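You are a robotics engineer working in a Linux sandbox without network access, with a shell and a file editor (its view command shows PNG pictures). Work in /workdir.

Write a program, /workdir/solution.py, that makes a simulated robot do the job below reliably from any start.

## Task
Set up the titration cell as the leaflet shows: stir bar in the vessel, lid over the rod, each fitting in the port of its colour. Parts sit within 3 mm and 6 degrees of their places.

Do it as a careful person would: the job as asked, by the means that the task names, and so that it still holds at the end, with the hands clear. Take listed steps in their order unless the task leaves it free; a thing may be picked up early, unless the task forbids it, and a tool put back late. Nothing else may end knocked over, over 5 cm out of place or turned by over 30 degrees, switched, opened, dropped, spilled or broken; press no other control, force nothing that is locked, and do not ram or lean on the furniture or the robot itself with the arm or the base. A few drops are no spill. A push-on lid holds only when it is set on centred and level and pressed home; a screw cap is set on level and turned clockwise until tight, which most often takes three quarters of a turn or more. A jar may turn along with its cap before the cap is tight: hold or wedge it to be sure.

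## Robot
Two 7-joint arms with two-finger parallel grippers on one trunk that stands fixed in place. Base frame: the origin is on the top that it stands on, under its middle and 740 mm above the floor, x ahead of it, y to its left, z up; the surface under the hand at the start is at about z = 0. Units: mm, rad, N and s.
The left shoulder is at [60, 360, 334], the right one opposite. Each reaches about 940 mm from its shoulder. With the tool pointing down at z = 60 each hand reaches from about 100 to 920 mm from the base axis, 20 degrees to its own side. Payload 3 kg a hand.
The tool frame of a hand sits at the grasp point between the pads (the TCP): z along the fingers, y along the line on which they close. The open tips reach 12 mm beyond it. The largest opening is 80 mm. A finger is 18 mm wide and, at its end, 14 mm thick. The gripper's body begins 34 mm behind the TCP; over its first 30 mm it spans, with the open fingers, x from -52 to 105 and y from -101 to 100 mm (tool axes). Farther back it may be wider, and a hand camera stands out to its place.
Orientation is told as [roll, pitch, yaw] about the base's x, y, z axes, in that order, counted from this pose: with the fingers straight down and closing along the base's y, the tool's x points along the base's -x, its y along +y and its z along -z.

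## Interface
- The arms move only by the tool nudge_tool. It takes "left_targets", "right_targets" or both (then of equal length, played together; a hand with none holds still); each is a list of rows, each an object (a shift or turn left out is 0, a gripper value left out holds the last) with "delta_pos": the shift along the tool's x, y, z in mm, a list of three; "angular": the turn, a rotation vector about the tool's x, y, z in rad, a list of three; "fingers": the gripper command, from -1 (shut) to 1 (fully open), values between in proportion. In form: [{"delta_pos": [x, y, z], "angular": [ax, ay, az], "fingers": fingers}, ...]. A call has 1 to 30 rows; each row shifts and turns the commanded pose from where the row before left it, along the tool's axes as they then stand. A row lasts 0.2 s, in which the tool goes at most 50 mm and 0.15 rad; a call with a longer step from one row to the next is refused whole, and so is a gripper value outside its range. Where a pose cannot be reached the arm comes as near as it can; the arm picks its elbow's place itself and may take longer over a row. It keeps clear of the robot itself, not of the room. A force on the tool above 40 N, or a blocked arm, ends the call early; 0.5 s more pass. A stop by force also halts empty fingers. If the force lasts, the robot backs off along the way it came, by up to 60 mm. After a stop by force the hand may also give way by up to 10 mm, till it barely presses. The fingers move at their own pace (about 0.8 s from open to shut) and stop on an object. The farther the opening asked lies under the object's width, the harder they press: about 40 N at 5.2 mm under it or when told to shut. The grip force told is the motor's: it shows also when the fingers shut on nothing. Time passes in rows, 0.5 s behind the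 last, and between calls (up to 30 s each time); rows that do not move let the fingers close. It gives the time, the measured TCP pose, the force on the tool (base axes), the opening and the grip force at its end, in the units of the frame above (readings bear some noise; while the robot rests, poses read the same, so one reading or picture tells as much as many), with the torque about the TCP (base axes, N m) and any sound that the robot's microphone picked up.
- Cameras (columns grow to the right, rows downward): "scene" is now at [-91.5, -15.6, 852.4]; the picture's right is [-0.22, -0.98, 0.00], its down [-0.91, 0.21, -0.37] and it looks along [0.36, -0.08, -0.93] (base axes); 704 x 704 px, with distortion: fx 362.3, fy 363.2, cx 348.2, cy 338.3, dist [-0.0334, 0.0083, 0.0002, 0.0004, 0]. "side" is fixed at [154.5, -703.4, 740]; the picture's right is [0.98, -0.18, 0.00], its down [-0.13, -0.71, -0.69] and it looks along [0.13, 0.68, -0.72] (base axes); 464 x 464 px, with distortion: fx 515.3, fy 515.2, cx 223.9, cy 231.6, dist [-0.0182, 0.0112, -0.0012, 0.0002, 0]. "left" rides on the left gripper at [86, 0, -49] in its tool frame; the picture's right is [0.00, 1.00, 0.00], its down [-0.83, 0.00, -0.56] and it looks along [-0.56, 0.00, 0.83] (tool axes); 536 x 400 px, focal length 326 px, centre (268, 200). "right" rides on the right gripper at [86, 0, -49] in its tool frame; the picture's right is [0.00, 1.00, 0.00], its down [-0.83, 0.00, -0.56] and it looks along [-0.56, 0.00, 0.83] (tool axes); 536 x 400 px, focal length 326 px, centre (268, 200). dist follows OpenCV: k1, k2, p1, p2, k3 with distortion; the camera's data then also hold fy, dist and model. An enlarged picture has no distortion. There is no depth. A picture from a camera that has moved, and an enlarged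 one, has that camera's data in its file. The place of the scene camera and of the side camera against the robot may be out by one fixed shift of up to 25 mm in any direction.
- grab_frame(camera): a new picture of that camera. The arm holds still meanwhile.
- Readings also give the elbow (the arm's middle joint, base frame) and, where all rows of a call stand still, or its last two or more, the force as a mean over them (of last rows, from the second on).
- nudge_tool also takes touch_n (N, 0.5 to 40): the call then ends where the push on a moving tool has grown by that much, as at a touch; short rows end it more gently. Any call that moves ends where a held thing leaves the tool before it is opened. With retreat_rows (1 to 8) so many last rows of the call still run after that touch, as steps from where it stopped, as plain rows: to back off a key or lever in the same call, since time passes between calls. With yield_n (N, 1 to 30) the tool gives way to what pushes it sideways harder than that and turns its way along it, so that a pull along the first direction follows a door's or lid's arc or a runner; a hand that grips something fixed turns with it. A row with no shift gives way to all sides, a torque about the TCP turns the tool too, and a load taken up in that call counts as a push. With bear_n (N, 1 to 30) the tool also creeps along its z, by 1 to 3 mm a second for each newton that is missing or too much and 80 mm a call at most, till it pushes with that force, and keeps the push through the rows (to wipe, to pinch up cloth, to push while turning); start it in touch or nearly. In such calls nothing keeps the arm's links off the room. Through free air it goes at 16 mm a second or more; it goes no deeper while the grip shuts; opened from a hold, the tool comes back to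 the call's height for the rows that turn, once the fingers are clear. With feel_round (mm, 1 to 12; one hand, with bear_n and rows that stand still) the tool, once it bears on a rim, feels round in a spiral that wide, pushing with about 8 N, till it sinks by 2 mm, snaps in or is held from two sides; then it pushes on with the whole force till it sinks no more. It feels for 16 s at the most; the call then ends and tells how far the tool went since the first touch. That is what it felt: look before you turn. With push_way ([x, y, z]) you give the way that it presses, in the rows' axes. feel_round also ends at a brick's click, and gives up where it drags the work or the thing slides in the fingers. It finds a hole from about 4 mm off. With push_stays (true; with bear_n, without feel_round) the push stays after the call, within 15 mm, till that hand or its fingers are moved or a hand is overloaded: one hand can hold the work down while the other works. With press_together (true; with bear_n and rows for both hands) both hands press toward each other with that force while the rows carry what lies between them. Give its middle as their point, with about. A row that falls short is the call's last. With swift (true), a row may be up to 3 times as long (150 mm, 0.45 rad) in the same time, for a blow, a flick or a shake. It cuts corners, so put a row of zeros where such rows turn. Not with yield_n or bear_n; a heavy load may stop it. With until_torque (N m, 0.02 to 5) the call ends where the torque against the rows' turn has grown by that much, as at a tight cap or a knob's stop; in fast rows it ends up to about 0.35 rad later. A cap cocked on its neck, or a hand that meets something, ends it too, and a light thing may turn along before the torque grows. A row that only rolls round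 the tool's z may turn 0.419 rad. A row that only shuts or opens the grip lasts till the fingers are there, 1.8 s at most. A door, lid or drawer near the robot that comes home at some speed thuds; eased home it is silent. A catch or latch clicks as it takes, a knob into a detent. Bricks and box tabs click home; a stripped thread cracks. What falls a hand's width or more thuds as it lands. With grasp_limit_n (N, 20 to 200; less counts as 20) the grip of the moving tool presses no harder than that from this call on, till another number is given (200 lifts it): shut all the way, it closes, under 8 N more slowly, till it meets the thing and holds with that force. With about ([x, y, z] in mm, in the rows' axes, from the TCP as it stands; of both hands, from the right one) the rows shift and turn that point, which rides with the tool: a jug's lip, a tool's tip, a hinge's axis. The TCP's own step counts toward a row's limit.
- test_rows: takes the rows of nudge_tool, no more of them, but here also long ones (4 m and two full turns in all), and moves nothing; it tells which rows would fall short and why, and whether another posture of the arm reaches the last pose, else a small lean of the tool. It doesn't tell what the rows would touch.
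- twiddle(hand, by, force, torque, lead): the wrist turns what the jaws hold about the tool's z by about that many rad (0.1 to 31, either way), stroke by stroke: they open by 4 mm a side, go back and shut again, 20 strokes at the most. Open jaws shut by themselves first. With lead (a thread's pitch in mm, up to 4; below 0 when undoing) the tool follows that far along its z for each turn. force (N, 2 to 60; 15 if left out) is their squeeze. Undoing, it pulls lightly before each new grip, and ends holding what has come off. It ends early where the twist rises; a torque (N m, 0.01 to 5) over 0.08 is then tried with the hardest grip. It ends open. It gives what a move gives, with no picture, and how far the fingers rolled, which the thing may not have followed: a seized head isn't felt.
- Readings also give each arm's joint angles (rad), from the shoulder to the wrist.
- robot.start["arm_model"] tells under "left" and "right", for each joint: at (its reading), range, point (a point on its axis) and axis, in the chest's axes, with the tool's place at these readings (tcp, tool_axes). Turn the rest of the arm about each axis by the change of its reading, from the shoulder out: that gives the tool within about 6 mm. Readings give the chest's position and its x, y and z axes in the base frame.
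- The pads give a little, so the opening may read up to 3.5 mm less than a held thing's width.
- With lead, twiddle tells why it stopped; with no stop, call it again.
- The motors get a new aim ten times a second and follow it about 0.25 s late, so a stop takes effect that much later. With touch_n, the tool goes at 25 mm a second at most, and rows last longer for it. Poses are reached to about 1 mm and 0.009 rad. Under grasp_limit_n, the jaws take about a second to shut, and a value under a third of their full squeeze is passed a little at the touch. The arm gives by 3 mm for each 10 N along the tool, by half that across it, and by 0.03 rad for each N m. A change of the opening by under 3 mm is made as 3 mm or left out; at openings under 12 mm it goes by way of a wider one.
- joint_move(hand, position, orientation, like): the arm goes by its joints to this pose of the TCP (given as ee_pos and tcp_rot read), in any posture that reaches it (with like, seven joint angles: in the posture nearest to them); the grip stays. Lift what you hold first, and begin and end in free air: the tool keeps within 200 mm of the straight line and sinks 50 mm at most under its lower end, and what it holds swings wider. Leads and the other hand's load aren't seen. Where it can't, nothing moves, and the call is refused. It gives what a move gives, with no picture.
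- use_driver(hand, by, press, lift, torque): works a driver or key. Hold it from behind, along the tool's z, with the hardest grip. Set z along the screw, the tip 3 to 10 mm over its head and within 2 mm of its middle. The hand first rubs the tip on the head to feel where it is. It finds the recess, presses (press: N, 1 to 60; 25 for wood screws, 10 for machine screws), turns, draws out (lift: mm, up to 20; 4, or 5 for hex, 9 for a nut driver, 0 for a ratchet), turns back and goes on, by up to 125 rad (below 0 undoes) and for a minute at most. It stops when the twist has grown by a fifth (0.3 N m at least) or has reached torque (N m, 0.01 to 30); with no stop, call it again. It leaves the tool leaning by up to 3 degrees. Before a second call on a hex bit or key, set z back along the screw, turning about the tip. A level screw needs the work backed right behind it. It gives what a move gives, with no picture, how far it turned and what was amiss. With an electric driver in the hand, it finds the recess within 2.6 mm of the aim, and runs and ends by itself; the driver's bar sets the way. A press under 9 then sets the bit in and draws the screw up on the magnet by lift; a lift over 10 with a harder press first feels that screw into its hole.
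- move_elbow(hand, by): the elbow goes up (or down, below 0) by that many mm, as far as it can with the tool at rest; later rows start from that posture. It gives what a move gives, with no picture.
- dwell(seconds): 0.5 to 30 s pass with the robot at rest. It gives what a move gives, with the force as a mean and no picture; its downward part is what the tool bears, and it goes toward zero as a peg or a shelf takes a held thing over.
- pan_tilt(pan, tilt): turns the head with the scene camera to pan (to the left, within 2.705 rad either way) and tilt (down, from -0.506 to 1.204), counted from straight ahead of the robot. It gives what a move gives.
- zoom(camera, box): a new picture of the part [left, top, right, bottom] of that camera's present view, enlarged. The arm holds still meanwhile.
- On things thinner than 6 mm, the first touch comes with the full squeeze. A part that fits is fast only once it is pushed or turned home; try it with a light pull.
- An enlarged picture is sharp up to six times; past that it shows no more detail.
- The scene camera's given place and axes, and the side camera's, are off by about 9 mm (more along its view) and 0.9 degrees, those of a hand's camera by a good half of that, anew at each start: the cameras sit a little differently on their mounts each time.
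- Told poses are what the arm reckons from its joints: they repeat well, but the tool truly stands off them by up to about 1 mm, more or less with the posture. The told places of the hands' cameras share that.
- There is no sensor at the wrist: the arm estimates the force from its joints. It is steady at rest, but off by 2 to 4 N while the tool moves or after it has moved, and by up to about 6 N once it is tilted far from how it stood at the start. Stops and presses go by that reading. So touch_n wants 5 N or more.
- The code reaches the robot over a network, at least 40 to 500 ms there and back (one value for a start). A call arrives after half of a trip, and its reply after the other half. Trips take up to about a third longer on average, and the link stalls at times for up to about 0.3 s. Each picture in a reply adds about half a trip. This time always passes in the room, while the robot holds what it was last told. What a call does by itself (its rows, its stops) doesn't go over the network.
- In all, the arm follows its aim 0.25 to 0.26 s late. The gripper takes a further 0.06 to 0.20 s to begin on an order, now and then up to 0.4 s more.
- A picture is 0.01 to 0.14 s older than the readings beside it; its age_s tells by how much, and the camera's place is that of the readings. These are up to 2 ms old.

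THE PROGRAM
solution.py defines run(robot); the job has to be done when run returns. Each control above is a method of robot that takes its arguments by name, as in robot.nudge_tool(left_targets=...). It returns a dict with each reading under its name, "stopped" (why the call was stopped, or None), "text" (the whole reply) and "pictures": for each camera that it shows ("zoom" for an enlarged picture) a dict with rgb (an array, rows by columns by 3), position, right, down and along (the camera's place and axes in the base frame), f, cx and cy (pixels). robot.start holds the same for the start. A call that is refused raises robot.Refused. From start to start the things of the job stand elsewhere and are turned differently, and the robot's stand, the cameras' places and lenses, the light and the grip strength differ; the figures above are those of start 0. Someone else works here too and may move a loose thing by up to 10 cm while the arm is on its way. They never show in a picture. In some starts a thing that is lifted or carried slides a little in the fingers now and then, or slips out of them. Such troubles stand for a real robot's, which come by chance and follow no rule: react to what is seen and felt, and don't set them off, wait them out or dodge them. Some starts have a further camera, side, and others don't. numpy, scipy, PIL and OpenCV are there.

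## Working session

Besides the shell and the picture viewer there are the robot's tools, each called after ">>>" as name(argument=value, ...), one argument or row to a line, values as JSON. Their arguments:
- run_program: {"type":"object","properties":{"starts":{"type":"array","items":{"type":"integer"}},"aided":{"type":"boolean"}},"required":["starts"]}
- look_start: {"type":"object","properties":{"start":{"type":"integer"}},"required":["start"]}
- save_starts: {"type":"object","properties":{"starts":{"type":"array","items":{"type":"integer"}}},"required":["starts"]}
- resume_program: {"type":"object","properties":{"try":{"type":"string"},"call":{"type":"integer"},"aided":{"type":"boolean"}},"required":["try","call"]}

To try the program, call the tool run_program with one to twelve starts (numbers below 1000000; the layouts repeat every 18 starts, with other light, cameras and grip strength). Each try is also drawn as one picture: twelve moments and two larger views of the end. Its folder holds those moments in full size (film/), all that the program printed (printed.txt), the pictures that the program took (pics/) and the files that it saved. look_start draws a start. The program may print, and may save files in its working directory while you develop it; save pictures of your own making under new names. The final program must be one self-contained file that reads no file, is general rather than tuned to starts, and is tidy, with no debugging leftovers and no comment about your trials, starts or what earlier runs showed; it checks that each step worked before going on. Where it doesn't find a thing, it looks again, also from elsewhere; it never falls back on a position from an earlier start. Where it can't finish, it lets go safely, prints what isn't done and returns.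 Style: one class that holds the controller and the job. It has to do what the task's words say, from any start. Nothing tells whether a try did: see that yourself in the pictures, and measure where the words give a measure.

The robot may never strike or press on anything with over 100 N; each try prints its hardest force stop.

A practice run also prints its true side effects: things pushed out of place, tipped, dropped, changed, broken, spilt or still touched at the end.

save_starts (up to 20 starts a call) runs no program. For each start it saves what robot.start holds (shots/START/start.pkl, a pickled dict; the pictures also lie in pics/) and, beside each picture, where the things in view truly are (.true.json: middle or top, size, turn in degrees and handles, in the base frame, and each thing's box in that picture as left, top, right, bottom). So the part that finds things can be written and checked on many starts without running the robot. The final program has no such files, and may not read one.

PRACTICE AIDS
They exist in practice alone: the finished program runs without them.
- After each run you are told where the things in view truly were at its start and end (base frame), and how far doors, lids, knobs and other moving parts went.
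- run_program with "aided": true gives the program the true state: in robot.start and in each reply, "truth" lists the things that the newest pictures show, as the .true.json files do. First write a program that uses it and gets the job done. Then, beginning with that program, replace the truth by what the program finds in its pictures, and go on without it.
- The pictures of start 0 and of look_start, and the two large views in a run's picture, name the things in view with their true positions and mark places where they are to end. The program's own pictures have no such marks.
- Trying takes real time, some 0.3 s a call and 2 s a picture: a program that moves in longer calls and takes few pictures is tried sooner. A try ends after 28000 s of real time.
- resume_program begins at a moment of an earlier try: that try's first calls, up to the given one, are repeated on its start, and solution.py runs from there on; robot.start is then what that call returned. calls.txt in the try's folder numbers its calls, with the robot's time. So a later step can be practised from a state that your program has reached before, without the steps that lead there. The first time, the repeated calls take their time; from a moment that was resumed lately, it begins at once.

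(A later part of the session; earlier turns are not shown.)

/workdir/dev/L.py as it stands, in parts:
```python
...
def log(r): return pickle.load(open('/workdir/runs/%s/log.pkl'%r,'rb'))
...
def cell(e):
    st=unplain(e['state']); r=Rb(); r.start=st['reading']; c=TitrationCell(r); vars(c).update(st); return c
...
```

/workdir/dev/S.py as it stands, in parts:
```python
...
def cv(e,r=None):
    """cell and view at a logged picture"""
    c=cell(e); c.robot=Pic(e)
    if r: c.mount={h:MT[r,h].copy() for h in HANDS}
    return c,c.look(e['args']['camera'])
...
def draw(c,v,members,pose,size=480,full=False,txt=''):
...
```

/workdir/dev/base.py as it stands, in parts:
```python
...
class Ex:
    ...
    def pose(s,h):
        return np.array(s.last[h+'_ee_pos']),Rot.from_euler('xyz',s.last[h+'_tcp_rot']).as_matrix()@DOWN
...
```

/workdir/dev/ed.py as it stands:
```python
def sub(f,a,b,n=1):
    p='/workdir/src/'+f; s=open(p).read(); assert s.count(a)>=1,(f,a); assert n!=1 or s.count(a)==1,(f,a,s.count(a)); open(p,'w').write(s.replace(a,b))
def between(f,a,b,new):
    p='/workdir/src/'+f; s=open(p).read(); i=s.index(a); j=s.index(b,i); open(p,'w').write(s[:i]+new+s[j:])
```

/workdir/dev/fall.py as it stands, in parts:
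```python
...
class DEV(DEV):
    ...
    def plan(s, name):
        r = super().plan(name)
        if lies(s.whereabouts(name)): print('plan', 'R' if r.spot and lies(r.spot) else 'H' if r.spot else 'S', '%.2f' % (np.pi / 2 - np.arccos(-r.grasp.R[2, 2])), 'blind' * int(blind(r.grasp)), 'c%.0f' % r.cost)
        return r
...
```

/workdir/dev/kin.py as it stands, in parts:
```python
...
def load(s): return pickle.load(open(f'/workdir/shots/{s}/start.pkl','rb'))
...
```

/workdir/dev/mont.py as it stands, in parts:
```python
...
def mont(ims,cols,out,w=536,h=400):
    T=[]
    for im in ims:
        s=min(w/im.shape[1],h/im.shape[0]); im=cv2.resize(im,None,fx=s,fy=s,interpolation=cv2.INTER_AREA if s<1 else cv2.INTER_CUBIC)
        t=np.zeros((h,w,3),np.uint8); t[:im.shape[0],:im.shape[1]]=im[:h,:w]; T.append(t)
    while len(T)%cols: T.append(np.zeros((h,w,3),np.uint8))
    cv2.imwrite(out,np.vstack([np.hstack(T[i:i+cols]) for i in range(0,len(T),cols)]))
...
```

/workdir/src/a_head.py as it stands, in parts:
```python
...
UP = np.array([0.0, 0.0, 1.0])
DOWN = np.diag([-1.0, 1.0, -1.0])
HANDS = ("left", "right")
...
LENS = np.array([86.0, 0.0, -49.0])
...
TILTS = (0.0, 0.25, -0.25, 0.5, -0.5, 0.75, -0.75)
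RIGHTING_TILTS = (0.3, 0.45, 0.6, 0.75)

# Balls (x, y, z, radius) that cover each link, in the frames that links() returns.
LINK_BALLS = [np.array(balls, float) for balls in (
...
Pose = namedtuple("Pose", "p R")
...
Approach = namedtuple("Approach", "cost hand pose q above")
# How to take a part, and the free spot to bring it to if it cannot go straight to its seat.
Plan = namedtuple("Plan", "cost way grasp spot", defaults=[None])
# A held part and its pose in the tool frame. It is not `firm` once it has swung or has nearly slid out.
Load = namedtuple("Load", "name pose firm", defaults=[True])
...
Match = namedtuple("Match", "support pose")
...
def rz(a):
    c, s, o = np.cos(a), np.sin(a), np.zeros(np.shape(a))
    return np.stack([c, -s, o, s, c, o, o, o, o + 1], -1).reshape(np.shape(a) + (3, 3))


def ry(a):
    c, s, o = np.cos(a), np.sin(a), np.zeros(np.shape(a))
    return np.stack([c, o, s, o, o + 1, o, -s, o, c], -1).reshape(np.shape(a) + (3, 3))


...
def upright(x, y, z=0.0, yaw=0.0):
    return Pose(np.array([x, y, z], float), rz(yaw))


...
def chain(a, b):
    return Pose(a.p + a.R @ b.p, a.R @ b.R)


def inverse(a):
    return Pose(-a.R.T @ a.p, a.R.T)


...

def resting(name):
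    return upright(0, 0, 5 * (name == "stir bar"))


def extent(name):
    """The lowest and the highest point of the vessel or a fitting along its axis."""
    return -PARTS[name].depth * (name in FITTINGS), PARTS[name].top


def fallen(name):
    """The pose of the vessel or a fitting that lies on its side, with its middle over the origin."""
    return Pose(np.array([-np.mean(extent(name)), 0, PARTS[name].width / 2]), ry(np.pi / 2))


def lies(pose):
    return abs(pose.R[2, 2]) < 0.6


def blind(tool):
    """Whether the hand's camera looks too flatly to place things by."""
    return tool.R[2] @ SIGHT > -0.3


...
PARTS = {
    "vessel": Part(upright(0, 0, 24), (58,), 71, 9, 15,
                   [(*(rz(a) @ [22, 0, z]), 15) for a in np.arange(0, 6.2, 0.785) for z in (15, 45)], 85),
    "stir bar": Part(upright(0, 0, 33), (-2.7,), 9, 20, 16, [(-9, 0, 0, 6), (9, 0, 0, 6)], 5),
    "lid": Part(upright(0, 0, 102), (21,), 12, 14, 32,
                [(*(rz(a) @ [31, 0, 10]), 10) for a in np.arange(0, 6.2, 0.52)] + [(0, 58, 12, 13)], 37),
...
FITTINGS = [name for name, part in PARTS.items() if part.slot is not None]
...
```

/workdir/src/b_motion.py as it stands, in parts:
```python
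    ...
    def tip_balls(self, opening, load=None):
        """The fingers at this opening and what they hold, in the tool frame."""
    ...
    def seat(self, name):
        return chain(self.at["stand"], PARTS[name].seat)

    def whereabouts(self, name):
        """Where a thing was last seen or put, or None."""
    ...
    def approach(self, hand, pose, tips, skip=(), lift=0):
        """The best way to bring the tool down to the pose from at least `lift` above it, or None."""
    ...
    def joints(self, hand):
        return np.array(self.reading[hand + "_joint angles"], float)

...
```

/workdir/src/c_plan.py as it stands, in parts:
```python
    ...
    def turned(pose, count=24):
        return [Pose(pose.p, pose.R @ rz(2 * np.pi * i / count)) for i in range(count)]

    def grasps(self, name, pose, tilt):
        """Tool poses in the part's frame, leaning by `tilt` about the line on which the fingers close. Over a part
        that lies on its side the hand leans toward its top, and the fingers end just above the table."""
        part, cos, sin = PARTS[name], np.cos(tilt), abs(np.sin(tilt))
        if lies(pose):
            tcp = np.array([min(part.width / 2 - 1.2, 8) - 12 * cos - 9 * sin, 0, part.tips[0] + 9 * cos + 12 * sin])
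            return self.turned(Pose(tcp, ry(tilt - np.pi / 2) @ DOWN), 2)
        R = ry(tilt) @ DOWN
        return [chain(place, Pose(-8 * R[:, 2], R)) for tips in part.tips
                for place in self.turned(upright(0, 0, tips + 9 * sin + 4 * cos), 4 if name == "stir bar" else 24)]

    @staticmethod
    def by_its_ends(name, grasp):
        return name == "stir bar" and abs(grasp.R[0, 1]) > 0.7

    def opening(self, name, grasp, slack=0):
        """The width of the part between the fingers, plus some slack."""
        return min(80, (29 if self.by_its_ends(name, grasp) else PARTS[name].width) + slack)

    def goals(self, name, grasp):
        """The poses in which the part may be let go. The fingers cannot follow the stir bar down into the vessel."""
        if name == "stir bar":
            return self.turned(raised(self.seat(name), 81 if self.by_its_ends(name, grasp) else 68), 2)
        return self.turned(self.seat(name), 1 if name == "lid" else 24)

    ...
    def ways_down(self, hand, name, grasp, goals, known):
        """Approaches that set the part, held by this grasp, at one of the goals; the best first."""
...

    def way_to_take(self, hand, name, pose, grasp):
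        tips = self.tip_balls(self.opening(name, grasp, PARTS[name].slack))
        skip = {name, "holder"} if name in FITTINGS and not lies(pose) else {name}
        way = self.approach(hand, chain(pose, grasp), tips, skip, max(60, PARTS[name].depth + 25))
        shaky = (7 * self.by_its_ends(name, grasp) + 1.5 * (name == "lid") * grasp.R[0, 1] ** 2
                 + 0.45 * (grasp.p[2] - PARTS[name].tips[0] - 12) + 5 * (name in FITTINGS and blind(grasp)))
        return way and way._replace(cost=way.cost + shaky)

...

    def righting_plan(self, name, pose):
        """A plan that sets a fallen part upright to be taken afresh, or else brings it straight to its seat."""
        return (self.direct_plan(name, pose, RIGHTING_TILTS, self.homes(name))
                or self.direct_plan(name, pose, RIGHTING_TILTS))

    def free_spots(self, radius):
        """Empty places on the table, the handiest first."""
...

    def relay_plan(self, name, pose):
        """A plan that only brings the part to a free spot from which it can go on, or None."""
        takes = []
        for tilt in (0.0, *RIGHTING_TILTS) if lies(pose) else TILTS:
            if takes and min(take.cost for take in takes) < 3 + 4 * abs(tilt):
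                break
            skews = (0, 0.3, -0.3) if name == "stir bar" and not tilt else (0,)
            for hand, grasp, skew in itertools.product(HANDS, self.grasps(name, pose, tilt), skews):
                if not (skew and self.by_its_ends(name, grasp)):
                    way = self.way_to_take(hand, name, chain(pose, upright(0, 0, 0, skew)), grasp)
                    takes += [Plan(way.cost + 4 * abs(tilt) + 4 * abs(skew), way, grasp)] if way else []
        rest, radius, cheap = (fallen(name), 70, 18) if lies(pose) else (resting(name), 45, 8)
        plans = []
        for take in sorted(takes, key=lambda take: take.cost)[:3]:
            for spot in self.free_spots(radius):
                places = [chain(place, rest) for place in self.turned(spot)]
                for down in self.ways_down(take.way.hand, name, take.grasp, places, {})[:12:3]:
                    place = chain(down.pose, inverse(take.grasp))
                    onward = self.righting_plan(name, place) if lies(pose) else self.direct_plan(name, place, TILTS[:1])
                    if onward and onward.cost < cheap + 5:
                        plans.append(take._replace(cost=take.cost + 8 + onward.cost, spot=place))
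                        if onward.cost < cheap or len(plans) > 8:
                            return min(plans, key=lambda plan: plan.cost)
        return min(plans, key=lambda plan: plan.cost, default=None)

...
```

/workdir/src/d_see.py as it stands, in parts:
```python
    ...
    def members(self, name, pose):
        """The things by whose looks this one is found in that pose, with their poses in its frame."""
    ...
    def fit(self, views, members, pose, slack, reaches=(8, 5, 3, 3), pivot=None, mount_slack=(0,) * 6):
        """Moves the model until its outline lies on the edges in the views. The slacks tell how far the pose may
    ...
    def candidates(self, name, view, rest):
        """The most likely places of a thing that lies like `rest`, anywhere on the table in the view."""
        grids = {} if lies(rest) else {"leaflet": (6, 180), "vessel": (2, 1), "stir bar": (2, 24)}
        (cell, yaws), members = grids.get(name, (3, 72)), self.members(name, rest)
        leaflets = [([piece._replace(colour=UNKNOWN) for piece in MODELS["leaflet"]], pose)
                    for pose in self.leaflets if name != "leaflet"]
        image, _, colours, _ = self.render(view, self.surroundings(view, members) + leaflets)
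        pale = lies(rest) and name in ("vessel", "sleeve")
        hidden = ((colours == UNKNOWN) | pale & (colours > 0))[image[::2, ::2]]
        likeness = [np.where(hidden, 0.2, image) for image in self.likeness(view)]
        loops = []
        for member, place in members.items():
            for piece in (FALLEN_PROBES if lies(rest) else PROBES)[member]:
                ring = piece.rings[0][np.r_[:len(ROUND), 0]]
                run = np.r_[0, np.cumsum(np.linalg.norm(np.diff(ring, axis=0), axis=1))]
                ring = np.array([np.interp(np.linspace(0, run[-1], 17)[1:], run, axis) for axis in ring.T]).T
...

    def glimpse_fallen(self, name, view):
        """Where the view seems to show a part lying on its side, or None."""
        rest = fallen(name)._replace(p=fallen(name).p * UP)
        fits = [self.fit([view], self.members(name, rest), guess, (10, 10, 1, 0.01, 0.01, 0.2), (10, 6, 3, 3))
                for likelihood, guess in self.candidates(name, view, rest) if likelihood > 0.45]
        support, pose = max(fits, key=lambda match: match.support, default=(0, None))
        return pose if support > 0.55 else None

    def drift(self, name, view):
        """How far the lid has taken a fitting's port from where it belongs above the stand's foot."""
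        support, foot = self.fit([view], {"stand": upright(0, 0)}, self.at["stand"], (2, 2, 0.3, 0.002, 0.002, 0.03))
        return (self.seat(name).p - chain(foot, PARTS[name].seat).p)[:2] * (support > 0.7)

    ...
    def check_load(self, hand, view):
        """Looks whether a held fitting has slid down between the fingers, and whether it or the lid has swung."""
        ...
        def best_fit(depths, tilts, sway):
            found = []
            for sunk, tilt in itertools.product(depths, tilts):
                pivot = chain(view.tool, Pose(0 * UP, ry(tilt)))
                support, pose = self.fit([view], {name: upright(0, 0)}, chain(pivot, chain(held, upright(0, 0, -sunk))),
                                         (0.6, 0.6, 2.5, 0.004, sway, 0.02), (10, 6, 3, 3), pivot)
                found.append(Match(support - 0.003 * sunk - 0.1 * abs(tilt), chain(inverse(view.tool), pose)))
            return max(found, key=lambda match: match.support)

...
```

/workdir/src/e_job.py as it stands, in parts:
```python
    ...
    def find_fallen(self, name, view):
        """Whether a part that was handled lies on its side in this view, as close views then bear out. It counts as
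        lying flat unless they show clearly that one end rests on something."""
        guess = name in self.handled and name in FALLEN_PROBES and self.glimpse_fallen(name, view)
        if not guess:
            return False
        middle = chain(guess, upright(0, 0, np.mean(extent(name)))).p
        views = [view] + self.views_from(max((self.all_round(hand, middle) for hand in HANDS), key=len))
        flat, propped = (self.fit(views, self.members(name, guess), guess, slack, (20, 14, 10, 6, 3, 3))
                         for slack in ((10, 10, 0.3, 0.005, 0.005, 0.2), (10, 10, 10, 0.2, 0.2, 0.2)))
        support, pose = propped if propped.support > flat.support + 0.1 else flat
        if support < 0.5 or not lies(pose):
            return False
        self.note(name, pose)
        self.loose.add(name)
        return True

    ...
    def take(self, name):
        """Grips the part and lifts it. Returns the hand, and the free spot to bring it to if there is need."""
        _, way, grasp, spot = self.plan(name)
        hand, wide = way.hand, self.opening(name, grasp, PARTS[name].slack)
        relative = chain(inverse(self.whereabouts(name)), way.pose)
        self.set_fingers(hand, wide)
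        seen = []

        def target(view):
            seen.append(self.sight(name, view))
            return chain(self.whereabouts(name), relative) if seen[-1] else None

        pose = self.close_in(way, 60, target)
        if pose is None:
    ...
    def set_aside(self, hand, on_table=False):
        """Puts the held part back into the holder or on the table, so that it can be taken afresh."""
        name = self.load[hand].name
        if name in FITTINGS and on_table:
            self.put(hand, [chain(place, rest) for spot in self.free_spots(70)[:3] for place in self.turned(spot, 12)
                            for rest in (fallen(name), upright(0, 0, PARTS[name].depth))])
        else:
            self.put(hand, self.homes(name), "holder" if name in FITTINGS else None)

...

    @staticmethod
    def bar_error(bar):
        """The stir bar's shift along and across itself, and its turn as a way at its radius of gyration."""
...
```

```bash
cd /workdir/dev && export OMP_NUM_THREADS=1 && python3 w1.py 027_start144 368 436; python3 w1.py 027_start146 280 330; cat /workdir/runs/027_start146/rig.txt | cut -c1-160; cat S.py L.py
```

```text
378 fetch temperature probe t 743.7 centre err (tool) [19.6  0.5 30.3] true tilt 50 believed 90 tool tilt 17 open 13.8
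381 put temperature probe t 754.1 centre err (tool) [17.7 -0.2 29.6] true tilt 38 believed 0 tool tilt 73 open 13.8
383 put temperature probe t 755.6 centre err (tool) [17.8 -0.5 29.7] true tilt 38 believed 0 tool tilt 73 open 13.8
386 put temperature probe t 759.9 centre err (tool) [-1.  -0.   7.2] true tilt 7 believed 0 tool tilt 42 open 13.8
388 put temperature probe t 761.5 centre err (tool) [-1.3  0.2  7.1] true tilt 7 believed 0 tool tilt 42 open 13.8
390 lower<lower [268.8, -323.6, 214.2] [-1.0, -0.2, 1.9] stopped in row 5 (left hand): the force on the tool changed by as much as was asked; the commanded pose now li
391 lower<lower [268.6, -323.5, 214.1] [-1.3, 0.1, 2.0] stopped in row 3 (left hand): the force on the tool changed by as much as was asked; the commanded pose now li
395 put temperature probe t 772.6 centre err (tool) [-1.8  0.2  8.6] true tilt 7 believed 0 tool tilt 42 open 13.6
397 put temperature probe t 774.2 centre err (tool) [-2.   0.4  8. ] true tilt 7 believed 0 tool tilt 42 open 13.6
399 lower<lower [237.8, -69.9, 239.1] [2.3, -1.2, 1.8] stopped in row 4 (left hand): the force on the tool changed by as much as was asked; the commanded pose now li
400 lower<lower [238.1, -69.0, 238.9] [2.2, -0.6, 1.0] stopped in row 3 (left hand): the force on the tool changed by as much as was asked; the commanded pose now li
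404 put temperature probe t 787.5 centre err (tool) [-2.3  0.7  9.3] true tilt 7 believed 0 tool tilt 42 open 13.6
406 put temperature probe t 789.0 centre err (tool) [-2.2  0.3  9.4] true tilt 7 believed 0 tool tilt 42 open 13.6
408 lower<lower [253.9, -315.5, 140.5] [-0.9, -1.9, 1.5] stopped in row 24 (left hand): the force on the tool changed by as much as was asked; the commanded pose now l
409 lower<lower [254.8, -315.3, 140.5] [-0.3, -2.9, 1.2] stopped in row 3 (left hand): the force on the tool changed by as much as was asked; the commanded pose now li
413 put temperature probe t 808.7 centre err (tool) [-6.6  0.6  6.7] true tilt 3 believed 0 tool tilt 37 open 13.6
415 put temperature probe t 810.7 centre err (tool) [-6.2  0.5  7. ] true tilt 3 believed 0 tool tilt 37 open 13.6
417 lower<lower [245.2, -67.1, 164.8] [0.3, 0.2, 4.0] stopped in row 23 (left hand): the force on the tool changed by as much as was asked; the commanded pose now l
418 lower<lower [245.2, -67.5, 164.8] [0.1, -0.6, 3.6] stopped in row 3 (left hand): the force on the tool changed by as much as was asked; the commanded pose now li
422 put temperature probe t 825.5 centre err (tool) [-6.1  0.1  6.8] true tilt 3 believed 0 tool tilt 37 open 13.6
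424 put temperature probe t 827.4 centre err (tool) [-6.6 -0.1  6. ] true tilt 3 believed 0 tool tilt 37 open 13.6
426 lower<lower [268.8, -323.8, 141.7] [-1.5, -2.0, 2.5] stopped in row 24 (left hand): the force on the tool changed by as much as was asked; the commanded pose now l
427 lower<lower [268.5, -324.3, 141.5] [-2.0, -2.2, 2.7] stopped in row 3 (left hand): the force on the tool changed by as much as was asked; the commanded pose now li
431 put temperature probe t 843.7 centre err (tool) [-8.7  0.9  6.7] true tilt 1 believed 0 tool tilt 37 open 13.6
433 put temperature probe t 845.6 centre err (tool) [-4.8  0.8  1.1] true tilt 1 believed 0 tool tilt 37 open 13.6
435 lower<lower [238.6, -69.3, 168.3] [1.4, -0.2, 3.2] stopped in row 24 (left hand): the force on the tool changed by as much as was asked; the commanded pose now l
296 fetch dosing tip t 587.8 centre err (tool) [-1.6  0.3 -0.3] true tilt 90 believed 90 tool tilt 17 open 13.1
299 put dosing tip t 596.2 centre err (tool) [-11.   -0.4 -13. ] true tilt 21 believed 0 tool tilt 52 open 13.1
301 put dosing tip t 597.8 centre err (tool) [-10.7  -0.3 -13.2] true tilt 21 believed 0 tool tilt 52 open 13.1
303 lower<lower [227.8, -152.8, 143.6] [0.3, 1.3, 0.7] stopped in row 22 (left hand): the force on the tool changed by as much as was asked; the commanded pose now l
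304 lower<lower [227.9, -153.0, 143.6] [0.7, 0.2, 0.9] stopped in row 3 (left hand): the force on the tool changed by as much as was asked; the commanded pose now li
308 put dosing tip t 613.6 centre err (tool) [ -8.3   0.5 -16.3] true tilt 21 believed 0 tool tilt 52 open 13.1
310 put dosing tip t 615.1 centre err (tool) [ -7.7   0.4 -15.6] true tilt 21 believed 0 tool tilt 52 open 13.1
314 put dosing tip t 622.4 centre err (tool) [ 4.3  0.  -0.4] true tilt 3 believed 0 tool tilt 75 open 13.1
316 put dosing tip t 624.0 centre err (tool) [ 3.8  0.2 -0.1] true tilt 3 believed 0 tool tilt 76 open 13.1
319 put dosing tip t 630.5 centre err (tool) [ -3.3   0.5 -10.4] true tilt 12 believed 0 tool tilt 60 open 13.1
321 put dosing tip t 632.0 centre err (tool) [ -2.9   0.5 -10.5] true tilt 12 believed 0 tool tilt 60 open 13.1
324 put dosing tip t 638.0 centre err (tool) [ 3.6  0.2 -0.1] true tilt 2 believed 0 tool tilt 75 open 13.1
326 put dosing tip t 639.5 centre err (tool) [ 3.8 -0.2 -1. ] true tilt 2 believed 0 tool tilt 75 open 13.1
328 lower<lower [227.6, -152.6, 124.9] [0.1, 0.4, 1.8] stopped in row 26 (left hand): the force on the tool changed by as much as was asked; the commanded pose now l
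vessel: LET GO 63
vessel: the vessel is not where it was 66
bar 0.4 0 true 1.0 1
sleeve: LET GO 150
search sleeve call 153
sleeve: the sleeve is nowhere to be seen 196
stopper: LET GO 212
search stopper call 215
found stopper [297. -51.   7.] pitch -0.0 (array([ 0.1, -0.1, -0.5]), 91) call 230
stopper: the stopper is not where it was 230
stopper: no arm can take the stopper 230
temperature probe: LET GO 243
search temperature probe call 246
found temperature probe [  75. -177.    7.] pitch -0.1 (array([-0.9, -1.2,  0.1]), 90) call 256
temperature probe: the temperature probe is not where it was 256
temperature probe: no arm can take the temperature probe 256
dosing tip: LET GO 270
search dosing tip call 273
found dosing tip [346. -71.   7.] pitch -0.1 (array([ 0.4, -0. ,  0.1]), 90) call 287
dosing tip: the dosing tip is not where it was 287
plan H 0.30  c5
slid dosing tip False [0.2 0.2 1.2] [ 0. 21.  0.] call 297
slid dosing tip False [-3.5 -0.   2.7] [0. 0. 0.] call 302
lower dosing tip 2 False call 305
dosing tip: the dosing tip does not go down into its place 306
slid dosing tip False [ 0.2 -0.3 -0.5] [  0. -23.  -0.] call 311
dosing tip: the place for the dosing tip is not where it was 312
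slid dosing tip False [ 0.1 -0.   0.2] [ 0. 15.  0.] call 317
dosing tip: the place for the dosing tip is not where it was 318
slid dosing tip False [ 0.2  0.2 -0.6] [ -0. -15.   0.] call 322
dosing tip: the place for the dosing tip is not where it was 323
drying tube: LET GO 372
search drying tube call 375
drying tube: the drying tube is nowhere to be seen 401
electrode: LET GO 414
search electrode call 417
found electrode [ 482. -215.    8.] pitch 0.1 (array([-0.4, -1. , -0.5]), 89) call 429
electrode: the electrode is not where it was 429
electrode: no arm can take the electrode 429
from L import *
RUNS=['017_start%d'%r for r in (21,22,23,26,27,28,31,32,34,35)]
MT=pickle.load(open('/workdir/dev/mounts.pkl','rb'))
def truth(e): return {tname(t):t for t in e['reply']['truth']}
class Pic:
    def __init__(s,e): s.e=e
    def grab_frame(s,camera): return {'pictures':{camera:dict(s.e['pic'],rgb=rgb(s.e))}}
def cv(e,r=None):
    """cell and view at a logged picture"""
    c=cell(e); c.robot=Pic(e)
    if r: c.mount={h:MT[r,h].copy() for h in HANDS}
    return c,c.look(e['args']['camera'])
def err(p,t,sym=1):
    q=tpose(t); a=(yaw_of(p)-yaw_of(q)+np.pi/sym)%(2*np.pi/sym)-np.pi/sym
    return np.r_[p.p-q.p,np.degrees(a)]
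SYM={'vessel':1000,'stir bar':2,'leaflet':2}
def draw(c,v,members,pose,size=480,full=False,txt=''):
    sub=[(MODELS[n],chain(pose,p)) for n,p in members.items()]
    at,n,d,ci,co=c.outline(v,sub,c.surroundings(v,members))
    s=c.edges(v,at,n,TONES[co]-TONES[ci],3) if len(at) else []
    lo,hi=(at.min(0)-15,at.max(0)+15) if len(at) and not full else (np.zeros(2),np.array([536,400])); k=size/max(hi-lo)
    o=cv2.warpAffine(np.uint8(v.rgb[...,::-1]-10),np.array([[k,0,-k*lo[0]],[0,k,-k*lo[1]]]),(size,size),flags=cv2.INTER_CUBIC)
    for p,a in zip(at,s): cv2.circle(o,tuple(np.int32(np.round((p-lo)*k))),1,(0,255,0) if abs(a)<1.2 else (0,0,255),-1)
    cv2.putText(o,txt,(3,14),0,.45,(0,255,255),1); return o
import sys,time,pickle,glob,os; sys.path.insert(0,'/workdir/dev')
_f=['src/a_head.py','src/b_motion.py','src/c_plan.py']+(['src/d_see.py'] if os.path.exists('/workdir/src/d_see.py') else [])+['src/e_job.py','dev/tw.py']
exec(compile(''.join(open('/workdir/'+f).read() for f in _f),'sol','exec'))
from mont import mont
np.set_printoptions(precision=2,suppress=True,linewidth=200)
def unplain(x):
    if isinstance(x,tuple) and len(x)==3 and isinstance(x[0],str) and x[0]=='NT': return globals()[x[1]](*[unplain(v) for v in x[2]])
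    if isinstance(x,dict): return {k:unplain(v) for k,v in x.items()}
    if isinstance(x,list): return [unplain(v) for v in x]
    return x
def log(r): return pickle.load(open('/workdir/runs/%s/log.pkl'%r,'rb'))
def rgb(e): return cv2.imdecode(e['pic']['png'],1)
class Rb: pass
def cell(e):
    st=unplain(e['state']); r=Rb(); r.start=st['reading']; c=TitrationCell(r); vars(c).update(st); return c
def sheet(L,idx,out='a',cols=3,w=536,h=400):
    ims=[]
    for i in idx:
        im=rgb(L[i])[...,::-1].copy(); cv2.putText(im,'%d %s'%(i,'<'.join(L[i]['stack'][1:4])),(5,18),0,.5,(0,255,255),1); ims.append(im)
    mont(ims,cols,'/workdir/v/%s.png'%out,w,h)
def pics(L): return [i for i,e in enumerate(L) if 'pic' in e]
```

```bash
cd /workdir/dev && export OMP_NUM_THREADS=1 && cat z4.py && python3 z4.py '02[0-5]*' 2>&1 | cut -c1-200 | tail -50; ls ../runs | sed 's/_start.*//' | sort | uniq -c | tr '\n' ' '
```

```text
from L import *
for d in sorted(glob.glob('/workdir/runs/'+sys.argv[1])):
    if not os.path.exists(d+'/log.pkl') or 'slipped' not in open(d+'/printed.txt').read(): continue
    r=os.path.basename(d); L=log(r); last={}; o=[]
    for i,e in enumerate(L):
        R=e.get('reply',{})
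        for h in HANDS:
            if h+'_opening' not in R: continue
            if h in last and last[h][1]>7 and R[h+'_opening']<3 and e['stack'][0]!='set_fingers':
                o.append('%d %s w%.0f z%.0f>%.0f dt%.1f/%d %s'%(i,'<'.join(e['stack'][1:3]),last[h][1],last[h][0],R[h+'_ee_pos'][2],R['t']-last[h][2],len(e['args'].get(h+'_targets',[])),R.get('sound','')))
            last[h]=(R[h+'_ee_pos'][2],R[h+'_opening'],R['t'])
    print(r,*o,sep=' | ')
020_start54 | 191 withdraw<take w12 z33>140 dt2.2/12 
020_start59 | 91 withdraw<take w9 z14>153 dt2.4/14 
020_start62 | 255 withdraw<take w12 z33>83 dt1.4/13 
021_start66 | 136 withdraw<take w12 z33>137 dt2.1/12 
021_start70 | 270 withdraw<take w15 z133>192 dt1.4/8 
021_start71 | 132 withdraw<take w9 z15>215 dt3.7/14 
023_start101 | 118 withdraw<take w12 z33>91 dt1.4/12 
023_start105 | 87 withdraw<take w9 z15>134 dt2.1/14 
023_start107 | 241 withdraw<take w14 z128>191 dt1.4/8  | 312 withdraw<take w15 z123>181 dt1.5/8 
023_start91 | 124 reach<come_above w12 z214>249 dt2.9/0 
023_start93 | 77 withdraw<take w29 z15>106 dt1.8/14  | 114 withdraw<take w12 z35>90 dt1.4/5  | 126 <genexpr><travel w12 z94>97 dt4.6/3 
023_start98 | 200 withdraw<take w14 z128>187 dt1.3/8 
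024_start115 | 268 withdraw<take w15 z123>219 dt2.1/8 
025_start132 | 101 withdraw<take w9 z14>63 dt1.5/14  | 142 withdraw<take w12 z35>104 dt1.9/7 
025_start134 | 62 withdraw<take w71 z70>199 dt2.5/11 
025_start137 | 325 reach<come_above w14 z334>324 dt1.7/0 
      1 002       1 004       1 005       1 006       1 007       1 008       1 009       1 010       1 011       1 012       2 013       2 014       8 015       2 016      10 017       4 018       4 019      12 020      10 021       6 022      12 023      12 024      12 025      12 026       8 027 
```

```bash
cd /workdir/dev && export OMP_NUM_THREADS=1 && python3 ad3.py; cat > ad4.py <<'EOF'
from S import *
cases=pickle.load(open('ad2.pkl','rb'))
part=int(sys.argv[1]) if len(sys.argv)>1 else None
for k,(r,n,st) in enumerate(cases):
    if part is not None and k%2!=part: continue
    c=cell({'state':st}); c.missed=[]; c.load=dict.fromkeys(HANDS); pose=c.at[n]; c.refused=[]
    order=list(PARTS); c.done=order[:order.index(n)]; c.loose={n}
    for m in FITTINGS:
        if m!=n: c.at.pop(m,None)
    c.is_bare=lambda s:True
    t=time.time()
    try:
        p=c.plan(n); o='%s tilt %.2f c%.0f %s'%('R' if p.spot and lies(p.spot) else 'H' if p.spot else 'S',np.pi/2-np.arccos(-p.grasp.R[2,2]),p.cost,p.spot and p.spot.p.round())
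    except Setback as e: o='NO'
    print(r,n[:5],pose.p[:2].round(),o,'%.0fs'%(time.time()-t),'spots',len(c.free_spots(70)),flush=True)
EOF
(python3 ad4.py 0 > a.txt & python3 ad4.py 1 > b.txt; wait); cat a.txt b.txt | sort
```

```text
140 stopp [271.  99.]  -13   -17     1    -9   -12 
140 tempe [393.  29.]   29*   29*   30*   30*   17*
140 dosin [302. 152.]   11*   17*   18*   16*   14*
140 dryin [230. 147.]    1     3*   10*   16*    3 
142 vesse [98. -8.]    4*  -99   -99   -99   -99 
142 tempe [ 343. -187.]  -28   -21   -21   -21   -33 
144 vesse [272. 117.]    4*  -99   -99   -99   -99 
144 stopp [ 177. -165.]  -11    -5     3*    9*    3*
144 tempe [ 352. -115.]   21*   23*   17*   24*   30*
144 dosin [ 311. -135.]   20*   14*    5*    6*   25*
144 dryin [ 39. -44.]   -1     3*    9*   15*    8*
145 stopp [313. 273.]  -16   -16   -14    -0    -1 
145 tempe [279. 181.]    0     3*   13*   11*   13*
145 dosin [323. 231.]   -5     6*    9*   20*   25*
145 dryin [363.  69.]   32*   32*   27*   20*    8*
145 elect [370. 188.]   27*   30*   31*   31*   31*
146 stopp [293. -43.]  -30    -5     4*   -5    -5 
146 tempe [  65. -188.]    3*   14*   22*   25*    6*
146 dosin [359. -81.]   32*   28*   27*   28*   23*
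147 sleev [317. -53.]  -19   -14    -3     1    -8 
147 stopp [ 232. -146.]  -14   -12     0     2     1 
147 tempe [282. -93.]   -8    -5   -10    -3    -8 
147 dosin [ 508. -143.]  -24   -23   -21   -16   -21 
140 dosin [302. 152.] NO 0s spots 8
140 dryin [230. 147.] NO 0s spots 8
140 stopp [271.  99.] NO 0s spots 8
140 tempe [393.  29.] H tilt 0.45 c13 [ 306. -100.   98.] 1s spots 8
142 tempe [ 343. -187.] NO 0s spots 7
142 vesse [98. -8.] H tilt 0.30 c11 [480. 240.   0.] 2s spots 8
144 dosin [ 311. -135.] NO 0s spots 4
144 dryin [ 39. -44.] NO 0s spots 8
144 stopp [ 177. -165.] NO 0s spots 8
144 tempe [ 352. -115.] H tilt 0.30 c7 [ 256. -328.   98.] 1s spots 6
144 vesse [272. 117.] H tilt 0.30 c11 [ 360. -160.    0.] 1s spots 6
145 dosin [323. 231.] NO 0s spots 8
145 dryin [363.  69.] H tilt 0.30 c10 [149. -47.  98.] 1s spots 8
145 elect [370. 188.] H tilt 0.30 c4 [159.  -8.  98.] 2s spots 8
145 stopp [313. 273.] NO 0s spots 8
145 tempe [279. 181.] NO 0s spots 8
146 dosin [359. -81.] H tilt 0.30 c4 [ 218. -149.   98.] 2s spots 6
146 stopp [293. -43.] NO 0s spots 7
146 tempe [  65. -188.] NO 0s spots 5
147 dosin [ 508. -143.] NO 0s spots 8
147 sleev [317. -53.] NO 0s spots 8
147 stopp [ 232. -146.] NO 0s spots 8
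147 tempe [282. -93.] NO 0s spots 8
```

```bash
cd /workdir/dev && export OMP_NUM_THREADS=1 && cat > ad5.py <<'EOF'
from S import *
ims=[]
for r,i in (('027_start146',296),('027_start146',314),('027_start144',378),('027_start144',381)):
    L=log(r); c,v=cv(L[i]); h=v.hand; n,held,_=c.load[h]
    m={n:upright(0,0)}
    s=c.fit([v],m,chain(v.tool,held),(0.6,0.6,2.5,.004,.004,.02),(10,6,3,3),v.tool)
    ims.append(draw(c,v,m,s.pose,400,True,'%d level %.2f'%(i,s.support)))
    c.check_load(h,v); p=chain(v.tool,c.load[h].pose); s=c.fit([v],m,p,(0.1,0.1,.1,.001,.001,.001),(3,),v.tool)
    ims.append(draw(c,v,m,p,400,True,'after %.2f'%s.support))
mont(ims,4,'/workdir/v/a.png',400,400)
EOF
python3 ad5.py
```

```text
(no output)
```

View /workdir/v/a.png

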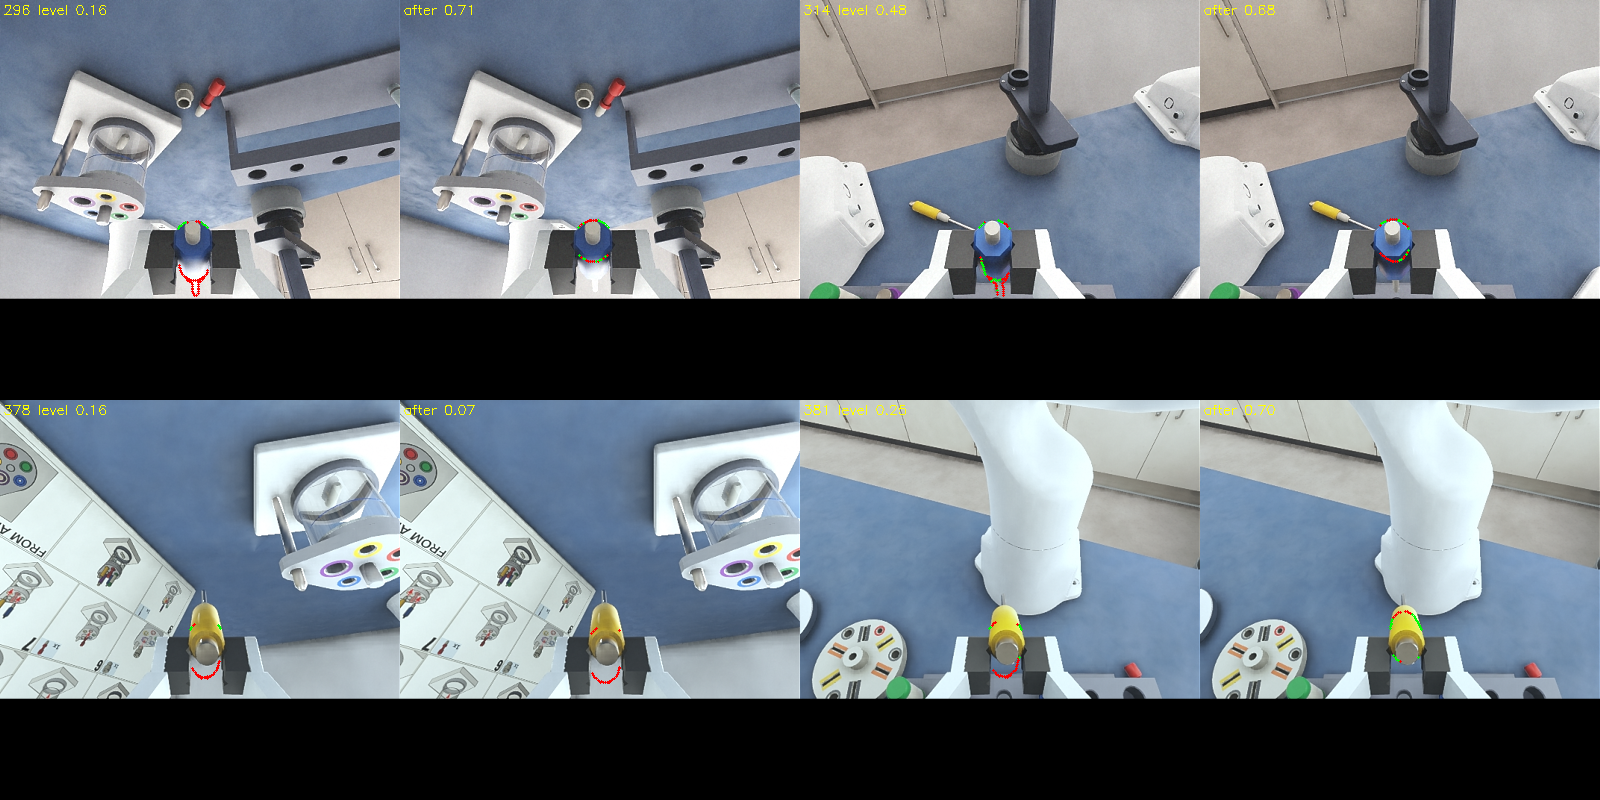

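```bash
cd /workdir && cp -r src src_bak4 && cat dev/ed.py dev/tw.py dev/watch.py | head -90
```

```text
def sub(f,a,b,n=1):
    p='/workdir/src/'+f; s=open(p).read(); assert s.count(a)>=1,(f,a); assert n!=1 or s.count(a)==1,(f,a,s.count(a)); open(p,'w').write(s.replace(a,b))
def between(f,a,b,new):
    p='/workdir/src/'+f; s=open(p).read(); i=s.index(a); j=s.index(b,i); open(p,'w').write(s[:i]+new+s[j:])
# truth helpers
TN={'cell stand':'stand','titration vessel':'vessel','long stir bar':'stir bar','cell lid':'lid','electrode sleeve':'sleeve','port stopper':'stopper','glass electrode':'electrode','fitting holder':'holder'}
def tname(t): return TN.get(t['name'],t['name'])
def tpose(t):
    n=tname(t); yaw=np.radians(t['yaw']); c=np.array(t['centre'],float); f=t['foot_top_z'][0]
    if n=='stand': c=c+rz(yaw)@[0,-12.5,0]
    if n=='lid': c=c+rz(yaw)@[0,-15,0]
    if n=='leaflet': yaw+=np.pi/2
    if n=='stir bar': f=f+5
    if n in FITTINGS: f=f+PARTS[n].depth
    return upright(c[0],c[1],f,yaw)
KEEP={0:(418,-525),1:(418,-225),2:(418,-525),3:(418,-425),4:(418,-125),5:(418,-525),6:(418,-425),7:(368,-475),8:(418,-425),9:(418,-125),10:(418,-425),11:(418,-425),12:(418,-325),13:(418,-475),14:(418,-325),15:(418,-225),16:(368,-475),17:(418,-425)}
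LEAF={0:(580,-74,-87),1:(613,223,-88),2:(599,-128,-91),3:(618,78,-92),4:(619,394,-91),5:(622,-50,-90),6:(582,-35,-95),7:(565,-38,-92),8:(593,116,-84),9:(622,350,-90),10:(620,94,-90),11:(606,3,-86),12:(615,149,-90),13:(603,83,-89),14:(622,150,-90),15:(622,250,-90),16:(518,-104,-96),17:(596,51,-88)}
def room_of(s):
    k=KEEP[s%18]; l=LEAF[s%18]
    return np.array([k[0]+312.,k[1]+1075.]),[upright(l[0],l[1],0,np.radians(l[2]+90)),upright(k[0]+204,k[1]-165)]

class DEV(TitrationCell):
    def tr(s, name):
        T = [t for t in (s.robot.truth or []) if tname(t) == name]
        return T[0] if T else None
    def calibrate(s, name):
        r = super().calibrate(name)
        if name != 'stand' or not r or np.abs(s.offset['right']).max() > 1.5: print('calib', name, r, s.offset['right'][:2])
        return r
    def check_load(s, hand, view):
        old = s.load[hand]; super().check_load(hand, view)
        if s.load[hand] is not old:
            d = chain(s.load[hand].pose, inverse(old.pose)); print('slid', old.name, s.load[hand].firm, d.p.round(1), np.degrees(turn_of(d.R)).round(), 'call', len(s.robot.log))
    def misfit(s, name, view):
        r = super().misfit(name, view)
        if r is None or r > .8: print('misfit', name, r and round(r, 2), 'call', len(s.robot.log))
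        return r
    def search(s, name):
        print('search', name, 'call', len(s.robot.log)); return super().search(name)
    def peer(s):
        b = super().peer(); t, st = s.tr('stir bar'), s.tr('stand')
        e = t and st and s.bar_error(chain(inverse(tpose(st)), tpose(t)))
        f = lambda e: None if e is None else '%.1f %.0f' % (np.hypot(*e[:2]), np.degrees(e[2] / GYRATION))
        print('bar', f(b and s.bar_error(b)), 'true', f(e)); return b
    def lower(s, hand, pose, allowance, seek):
        n = len(s.robot.log); r = super().lower(hand, pose, allowance, seek); n = len(s.robot.log) - n
        if n > 1: print('lower', s.load[hand].name, n, r, 'call', len(s.robot.log))
        return r
```

```bash
cd /workdir/dev && cat > ae1.py <<'EOF'
from ed import *
sub('a_head.py','''# How to take a part, and the free spot to bring it to if it cannot go straight to its seat.
Plan = namedtuple("Plan", "cost way grasp spot", defaults=[None])''','''# How to take a part, and the free spot to bring it to if it cannot go straight to its seat.
Plan = namedtuple("Plan", "cost way grasp opening spot", defaults=[None])''')
sub('a_head.py','''def resting(name):
    return upright(0, 0, 5 * (name == "stir bar"))


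def extent(name):
    """The lowest and the highest point of the vessel or a fitting along its axis."""
    return -PARTS[name].depth * (name in FITTINGS), PARTS[name].top
''','''def resting(name):
    """The pose of a thing that stands on the table, over the origin."""
    return upright(0, 0, PARTS[name].depth if name in FITTINGS else 5 * (name == "stir bar"))


def extent(name):
    """The lowest and the highest point of the vessel or a fitting along its axis."""
    return -resting(name).p[2], PARTS[name].top
''')
between('c_plan.py','    def grasps(','    @staticmethod\n    def by_its_ends','''    def grasps(self, name, pose, tilt):
        """Tool poses in the part's frame, leaning by `tilt` about the line on which the fingers close. Over a part
        that lies on its side that is toward its top, and the fingers end just above the table."""
        part, cos, sin = PARTS[name], np.cos(tilt), np.sin(tilt)
        if lies(pose):
            tcp = [min(part.width / 2 - 1.2, 8) - 12 * cos - 9 * abs(sin), 0, part.tips[0] + 9 * cos + 12 * sin]
            return self.turned(Pose(np.array(tcp), ry(tilt - np.pi / 2) @ DOWN), 2)
        R, count = ry(tilt) @ DOWN, 4 if name == "stir bar" else 24
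        return [chain(place, Pose(-8 * R[:, 2], R)) for tips in part.tips
                for place in self.turned(upright(0, 0, tips + 9 * abs(sin) + 4 * cos), count)]

''')
between('c_plan.py','    def way_to_take(','    def righting_plan','''    def way_to_take(self, hand, name, pose, grasp, skew=0.0):
        """A plan to take the part, or None. With `skew` the hand comes down turned by that much about the vertical,
        and the part swings into line as the fingers close."""
        tool, wide = chain(pose, grasp), self.opening(name, grasp, PARTS[name].slack + 38 * skew ** 2)
        ends = 12 * tool.R[:, 2]
        tool = Pose(tool.p + ends - rz(skew) @ ends, rz(skew) @ tool.R)
        tips = self.tip_balls(wide, Load(name, inverse(grasp)) if skew else None)
        skip = {name, "holder"} if name in FITTINGS and not lies(pose) else {name}
        way = self.approach(hand, tool, tips, skip, max(60, PARTS[name].depth + 25))
        shaky = (7 * self.by_its_ends(name, grasp) + 1.5 * (name == "lid") * grasp.R[0, 1] ** 2 + 4 * abs(skew)
                 + 0.45 * (grasp.p[2] - PARTS[name].tips[0] - 12) + 5 * (name in FITTINGS and blind(grasp)))
        return way and Plan(way.cost + shaky, way, grasp, wide)

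    def direct_plan(self, name, pose, tilts, homes=None):
        """The cheapest plan that takes the part from the pose to its seat, or to one of the homes given, or None."""
        plans, known = [], {}
        for tilt in tilts:
            if plans and min(plan.cost for plan in plans) < 7 + 12 * abs(tilt):
                break
            for hand, grasp in itertools.product(HANDS, self.grasps(name, pose, tilt)):
                take = self.way_to_take(hand, name, pose, grasp)
                down = take and self.ways_down(hand, name, grasp, homes or self.goals(name, grasp), known)
                if down:
                    cost = down[0].cost + 12 * abs(tilt) + 0.15 * np.abs(take.way.above - self.joints(hand)).sum()
                    spot = homes and chain(down[0].pose, inverse(grasp))
                    plans.append(take._replace(cost=take.cost + cost, spot=spot))
        return min(plans, key=lambda plan: plan.cost, default=None)

''')
between('c_plan.py','    def relay_plan(','        rest, radius, cheap','''    def relay_plan(self, name, pose):
        """A plan that only brings the part to a free spot from which it can go on, or None."""
        takes = []
        for tilt in TILTS:
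            if takes and min(take.cost for take in takes) < 3 + 4 * abs(tilt):
                break
            skews = SKEWS if name in FITTINGS else SKEWS[:3] if name == "stir bar" and not tilt else SKEWS[:1]
            for hand, grasp, skew in itertools.product(HANDS, self.grasps(name, pose, tilt), skews):
                take = not (skew and self.by_its_ends(name, grasp)) and self.way_to_take(hand, name, pose, grasp, skew)
                takes += [take._replace(cost=take.cost + 4 * abs(tilt))] if take else []
''')
sub('a_head.py','RIGHTING_TILTS = (0.3, 0.45, 0.6, 0.75)\n','RIGHTING_TILTS = (0.3, 0.45, 0.6, 0.75)\nSKEWS = (0.0, 0.3, -0.3, 0.6, -0.6, 0.9, -0.9)\n')
sub('e_job.py','''        _, way, grasp, spot = self.plan(name)
        hand, wide = way.hand, self.opening(name, grasp, PARTS[name].slack)
        relative = chain(inverse(self.whereabouts(name)), way.pose)
''','''        _, way, grasp, wide, spot = self.plan(name)
        hand, relative = way.hand, chain(inverse(self.whereabouts(name)), way.pose)
''')
sub('e_job.py','for rest in (fallen(name), upright(0, 0, PARTS[name].depth))])','for rest in (fallen(name), resting(name))])')
between('d_see.py','    def glimpse_fallen','    def drift','''    def glimpse_fallen(self, name, view):
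        """Where the view seems to show a part lying on its side, or a short fitting standing on the table; or None."""
        rests = [fallen(name)._replace(p=fallen(name).p * UP)]
        if name in FITTINGS and PARTS[name].depth < 20:
            rests.append(resting(name))
        fits = [self.fit([view], self.members(name, rest), guess, (10, 10, 1, 0.01, 0.01, 0.2), (10, 6, 3, 3))
                for rest in rests for likelihood, guess in self.candidates(name, view, rest) if likelihood > 0.45]
        support, pose = max(fits, key=lambda match: match.support, default=(0, None))
        return pose if support > 0.55 else None

''')
sub('d_see.py','''        pale = lies(rest) and name in ("vessel", "sleeve")''','''        pale = name == "sleeve" or name == "vessel" and lies(rest)''')
sub('e_job.py','''        """Whether a part that was handled lies on its side in this view, as close views then bear out. It counts as
        lying flat unless they show clearly that one end rests on something."""''','''        """Whether this view shows a handled part that has fallen on the table, as close views then bear out. It
        counts as lying flat unless they show clearly that one end rests on something."""''')
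sub('e_job.py','if support < 0.5 or not lies(pose):','if support < 0.5 or lies(pose) != lies(guess):')
sub('d_see.py','''                found.append(Match(support - 0.003 * sunk - 0.1 * abs(tilt), chain(inverse(view.tool), pose)))
''','''                pose = chain(inverse(view.tool), pose)
                end_on = abs(pose.R[:, 2] @ LENS) > 0.93 * np.linalg.norm(LENS)
                found.append(Match(support - 0.003 * sunk - 0.1 * abs(tilt) - end_on, pose))
''')
EOF
python3 ae1.py && grep -n "way_to_take\|\.way\b" ../src/*.py | cut -c1-170; export OMP_NUM_THREADS=1; (python3 ad4.py 0 > a.txt & python3 ad4.py 1 > b.txt; wait); cat a.txt b.txt | sort
```

```text
../src/c_plan.py:52:    def way_to_take(self, hand, name, pose, grasp, skew=0.0):
../src/c_plan.py:72:                take = self.way_to_take(hand, name, pose, grasp)
../src/c_plan.py:75:                    cost = down[0].cost + 12 * abs(tilt) + 0.15 * np.abs(take.way.above - self.joints(hand)).sum()
../src/c_plan.py:107:                take = not (skew and self.by_its_ends(name, grasp)) and self.way_to_take(hand, name, pose, grasp, skew)
../src/c_plan.py:114:                for down in self.ways_down(take.way.hand, name, take.grasp, places, {})[:12:3]:
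../src/e_job.py:369:                    bias = np.clip(bias + push.way * (0.5 * (moved - push.length) if pushed else 2), -3, 3)
140 dosin [302. 152.] R tilt -0.25 c17 [348. 268.   7.] 1s spots 8
140 dryin [230. 147.] R tilt 0.50 c22 [341. 240.   8.] 1s spots 8
140 stopp [271.  99.] NO 0s spots 8
140 tempe [393.  29.] H tilt 0.45 c13 [ 306. -100.   98.] 0s spots 8
142 tempe [ 343. -187.] NO 0s spots 7
142 vesse [98. -8.] H tilt 0.30 c11 [480. 240.   0.] 1s spots 8
144 dosin [ 311. -135.] R tilt -0.25 c14 [232. 134.   7.] 1s spots 4
144 dryin [ 39. -44.] NO 0s spots 8
144 stopp [ 177. -165.] R tilt 0.50 c43 [272. 125.   7.] 1s spots 8
144 tempe [ 352. -115.] H tilt 0.30 c7 [ 256. -328.   98.] 0s spots 6
144 vesse [272. 117.] H tilt 0.30 c11 [ 360. -160.    0.] 0s spots 6
145 dosin [323. 231.] R tilt -0.25 c19 [388. 108.   7.] 2s spots 8
145 dryin [363.  69.] H tilt 0.30 c10 [149. -47.  98.] 0s spots 8
145 elect [370. 188.] H tilt 0.30 c4 [159.  -8.  98.] 1s spots 8
145 stopp [313. 273.] NO 0s spots 8
145 tempe [279. 181.] R tilt -0.25 c19 [390. 110.   7.] 1s spots 8
146 dosin [359. -81.] H tilt 0.30 c4 [ 218. -149.   98.] 1s spots 6
146 stopp [293. -43.] NO 0s spots 7
146 tempe [  65. -188.] R tilt -0.75 c23 [393. -93.   7.] 2s spots 5
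147 dosin [ 508. -143.] NO 0s spots 8
147 sleev [317. -53.] NO 0s spots 8
147 stopp [ 232. -146.] NO 0s spots 8
147 tempe [282. -93.] NO 0s spots 8
```

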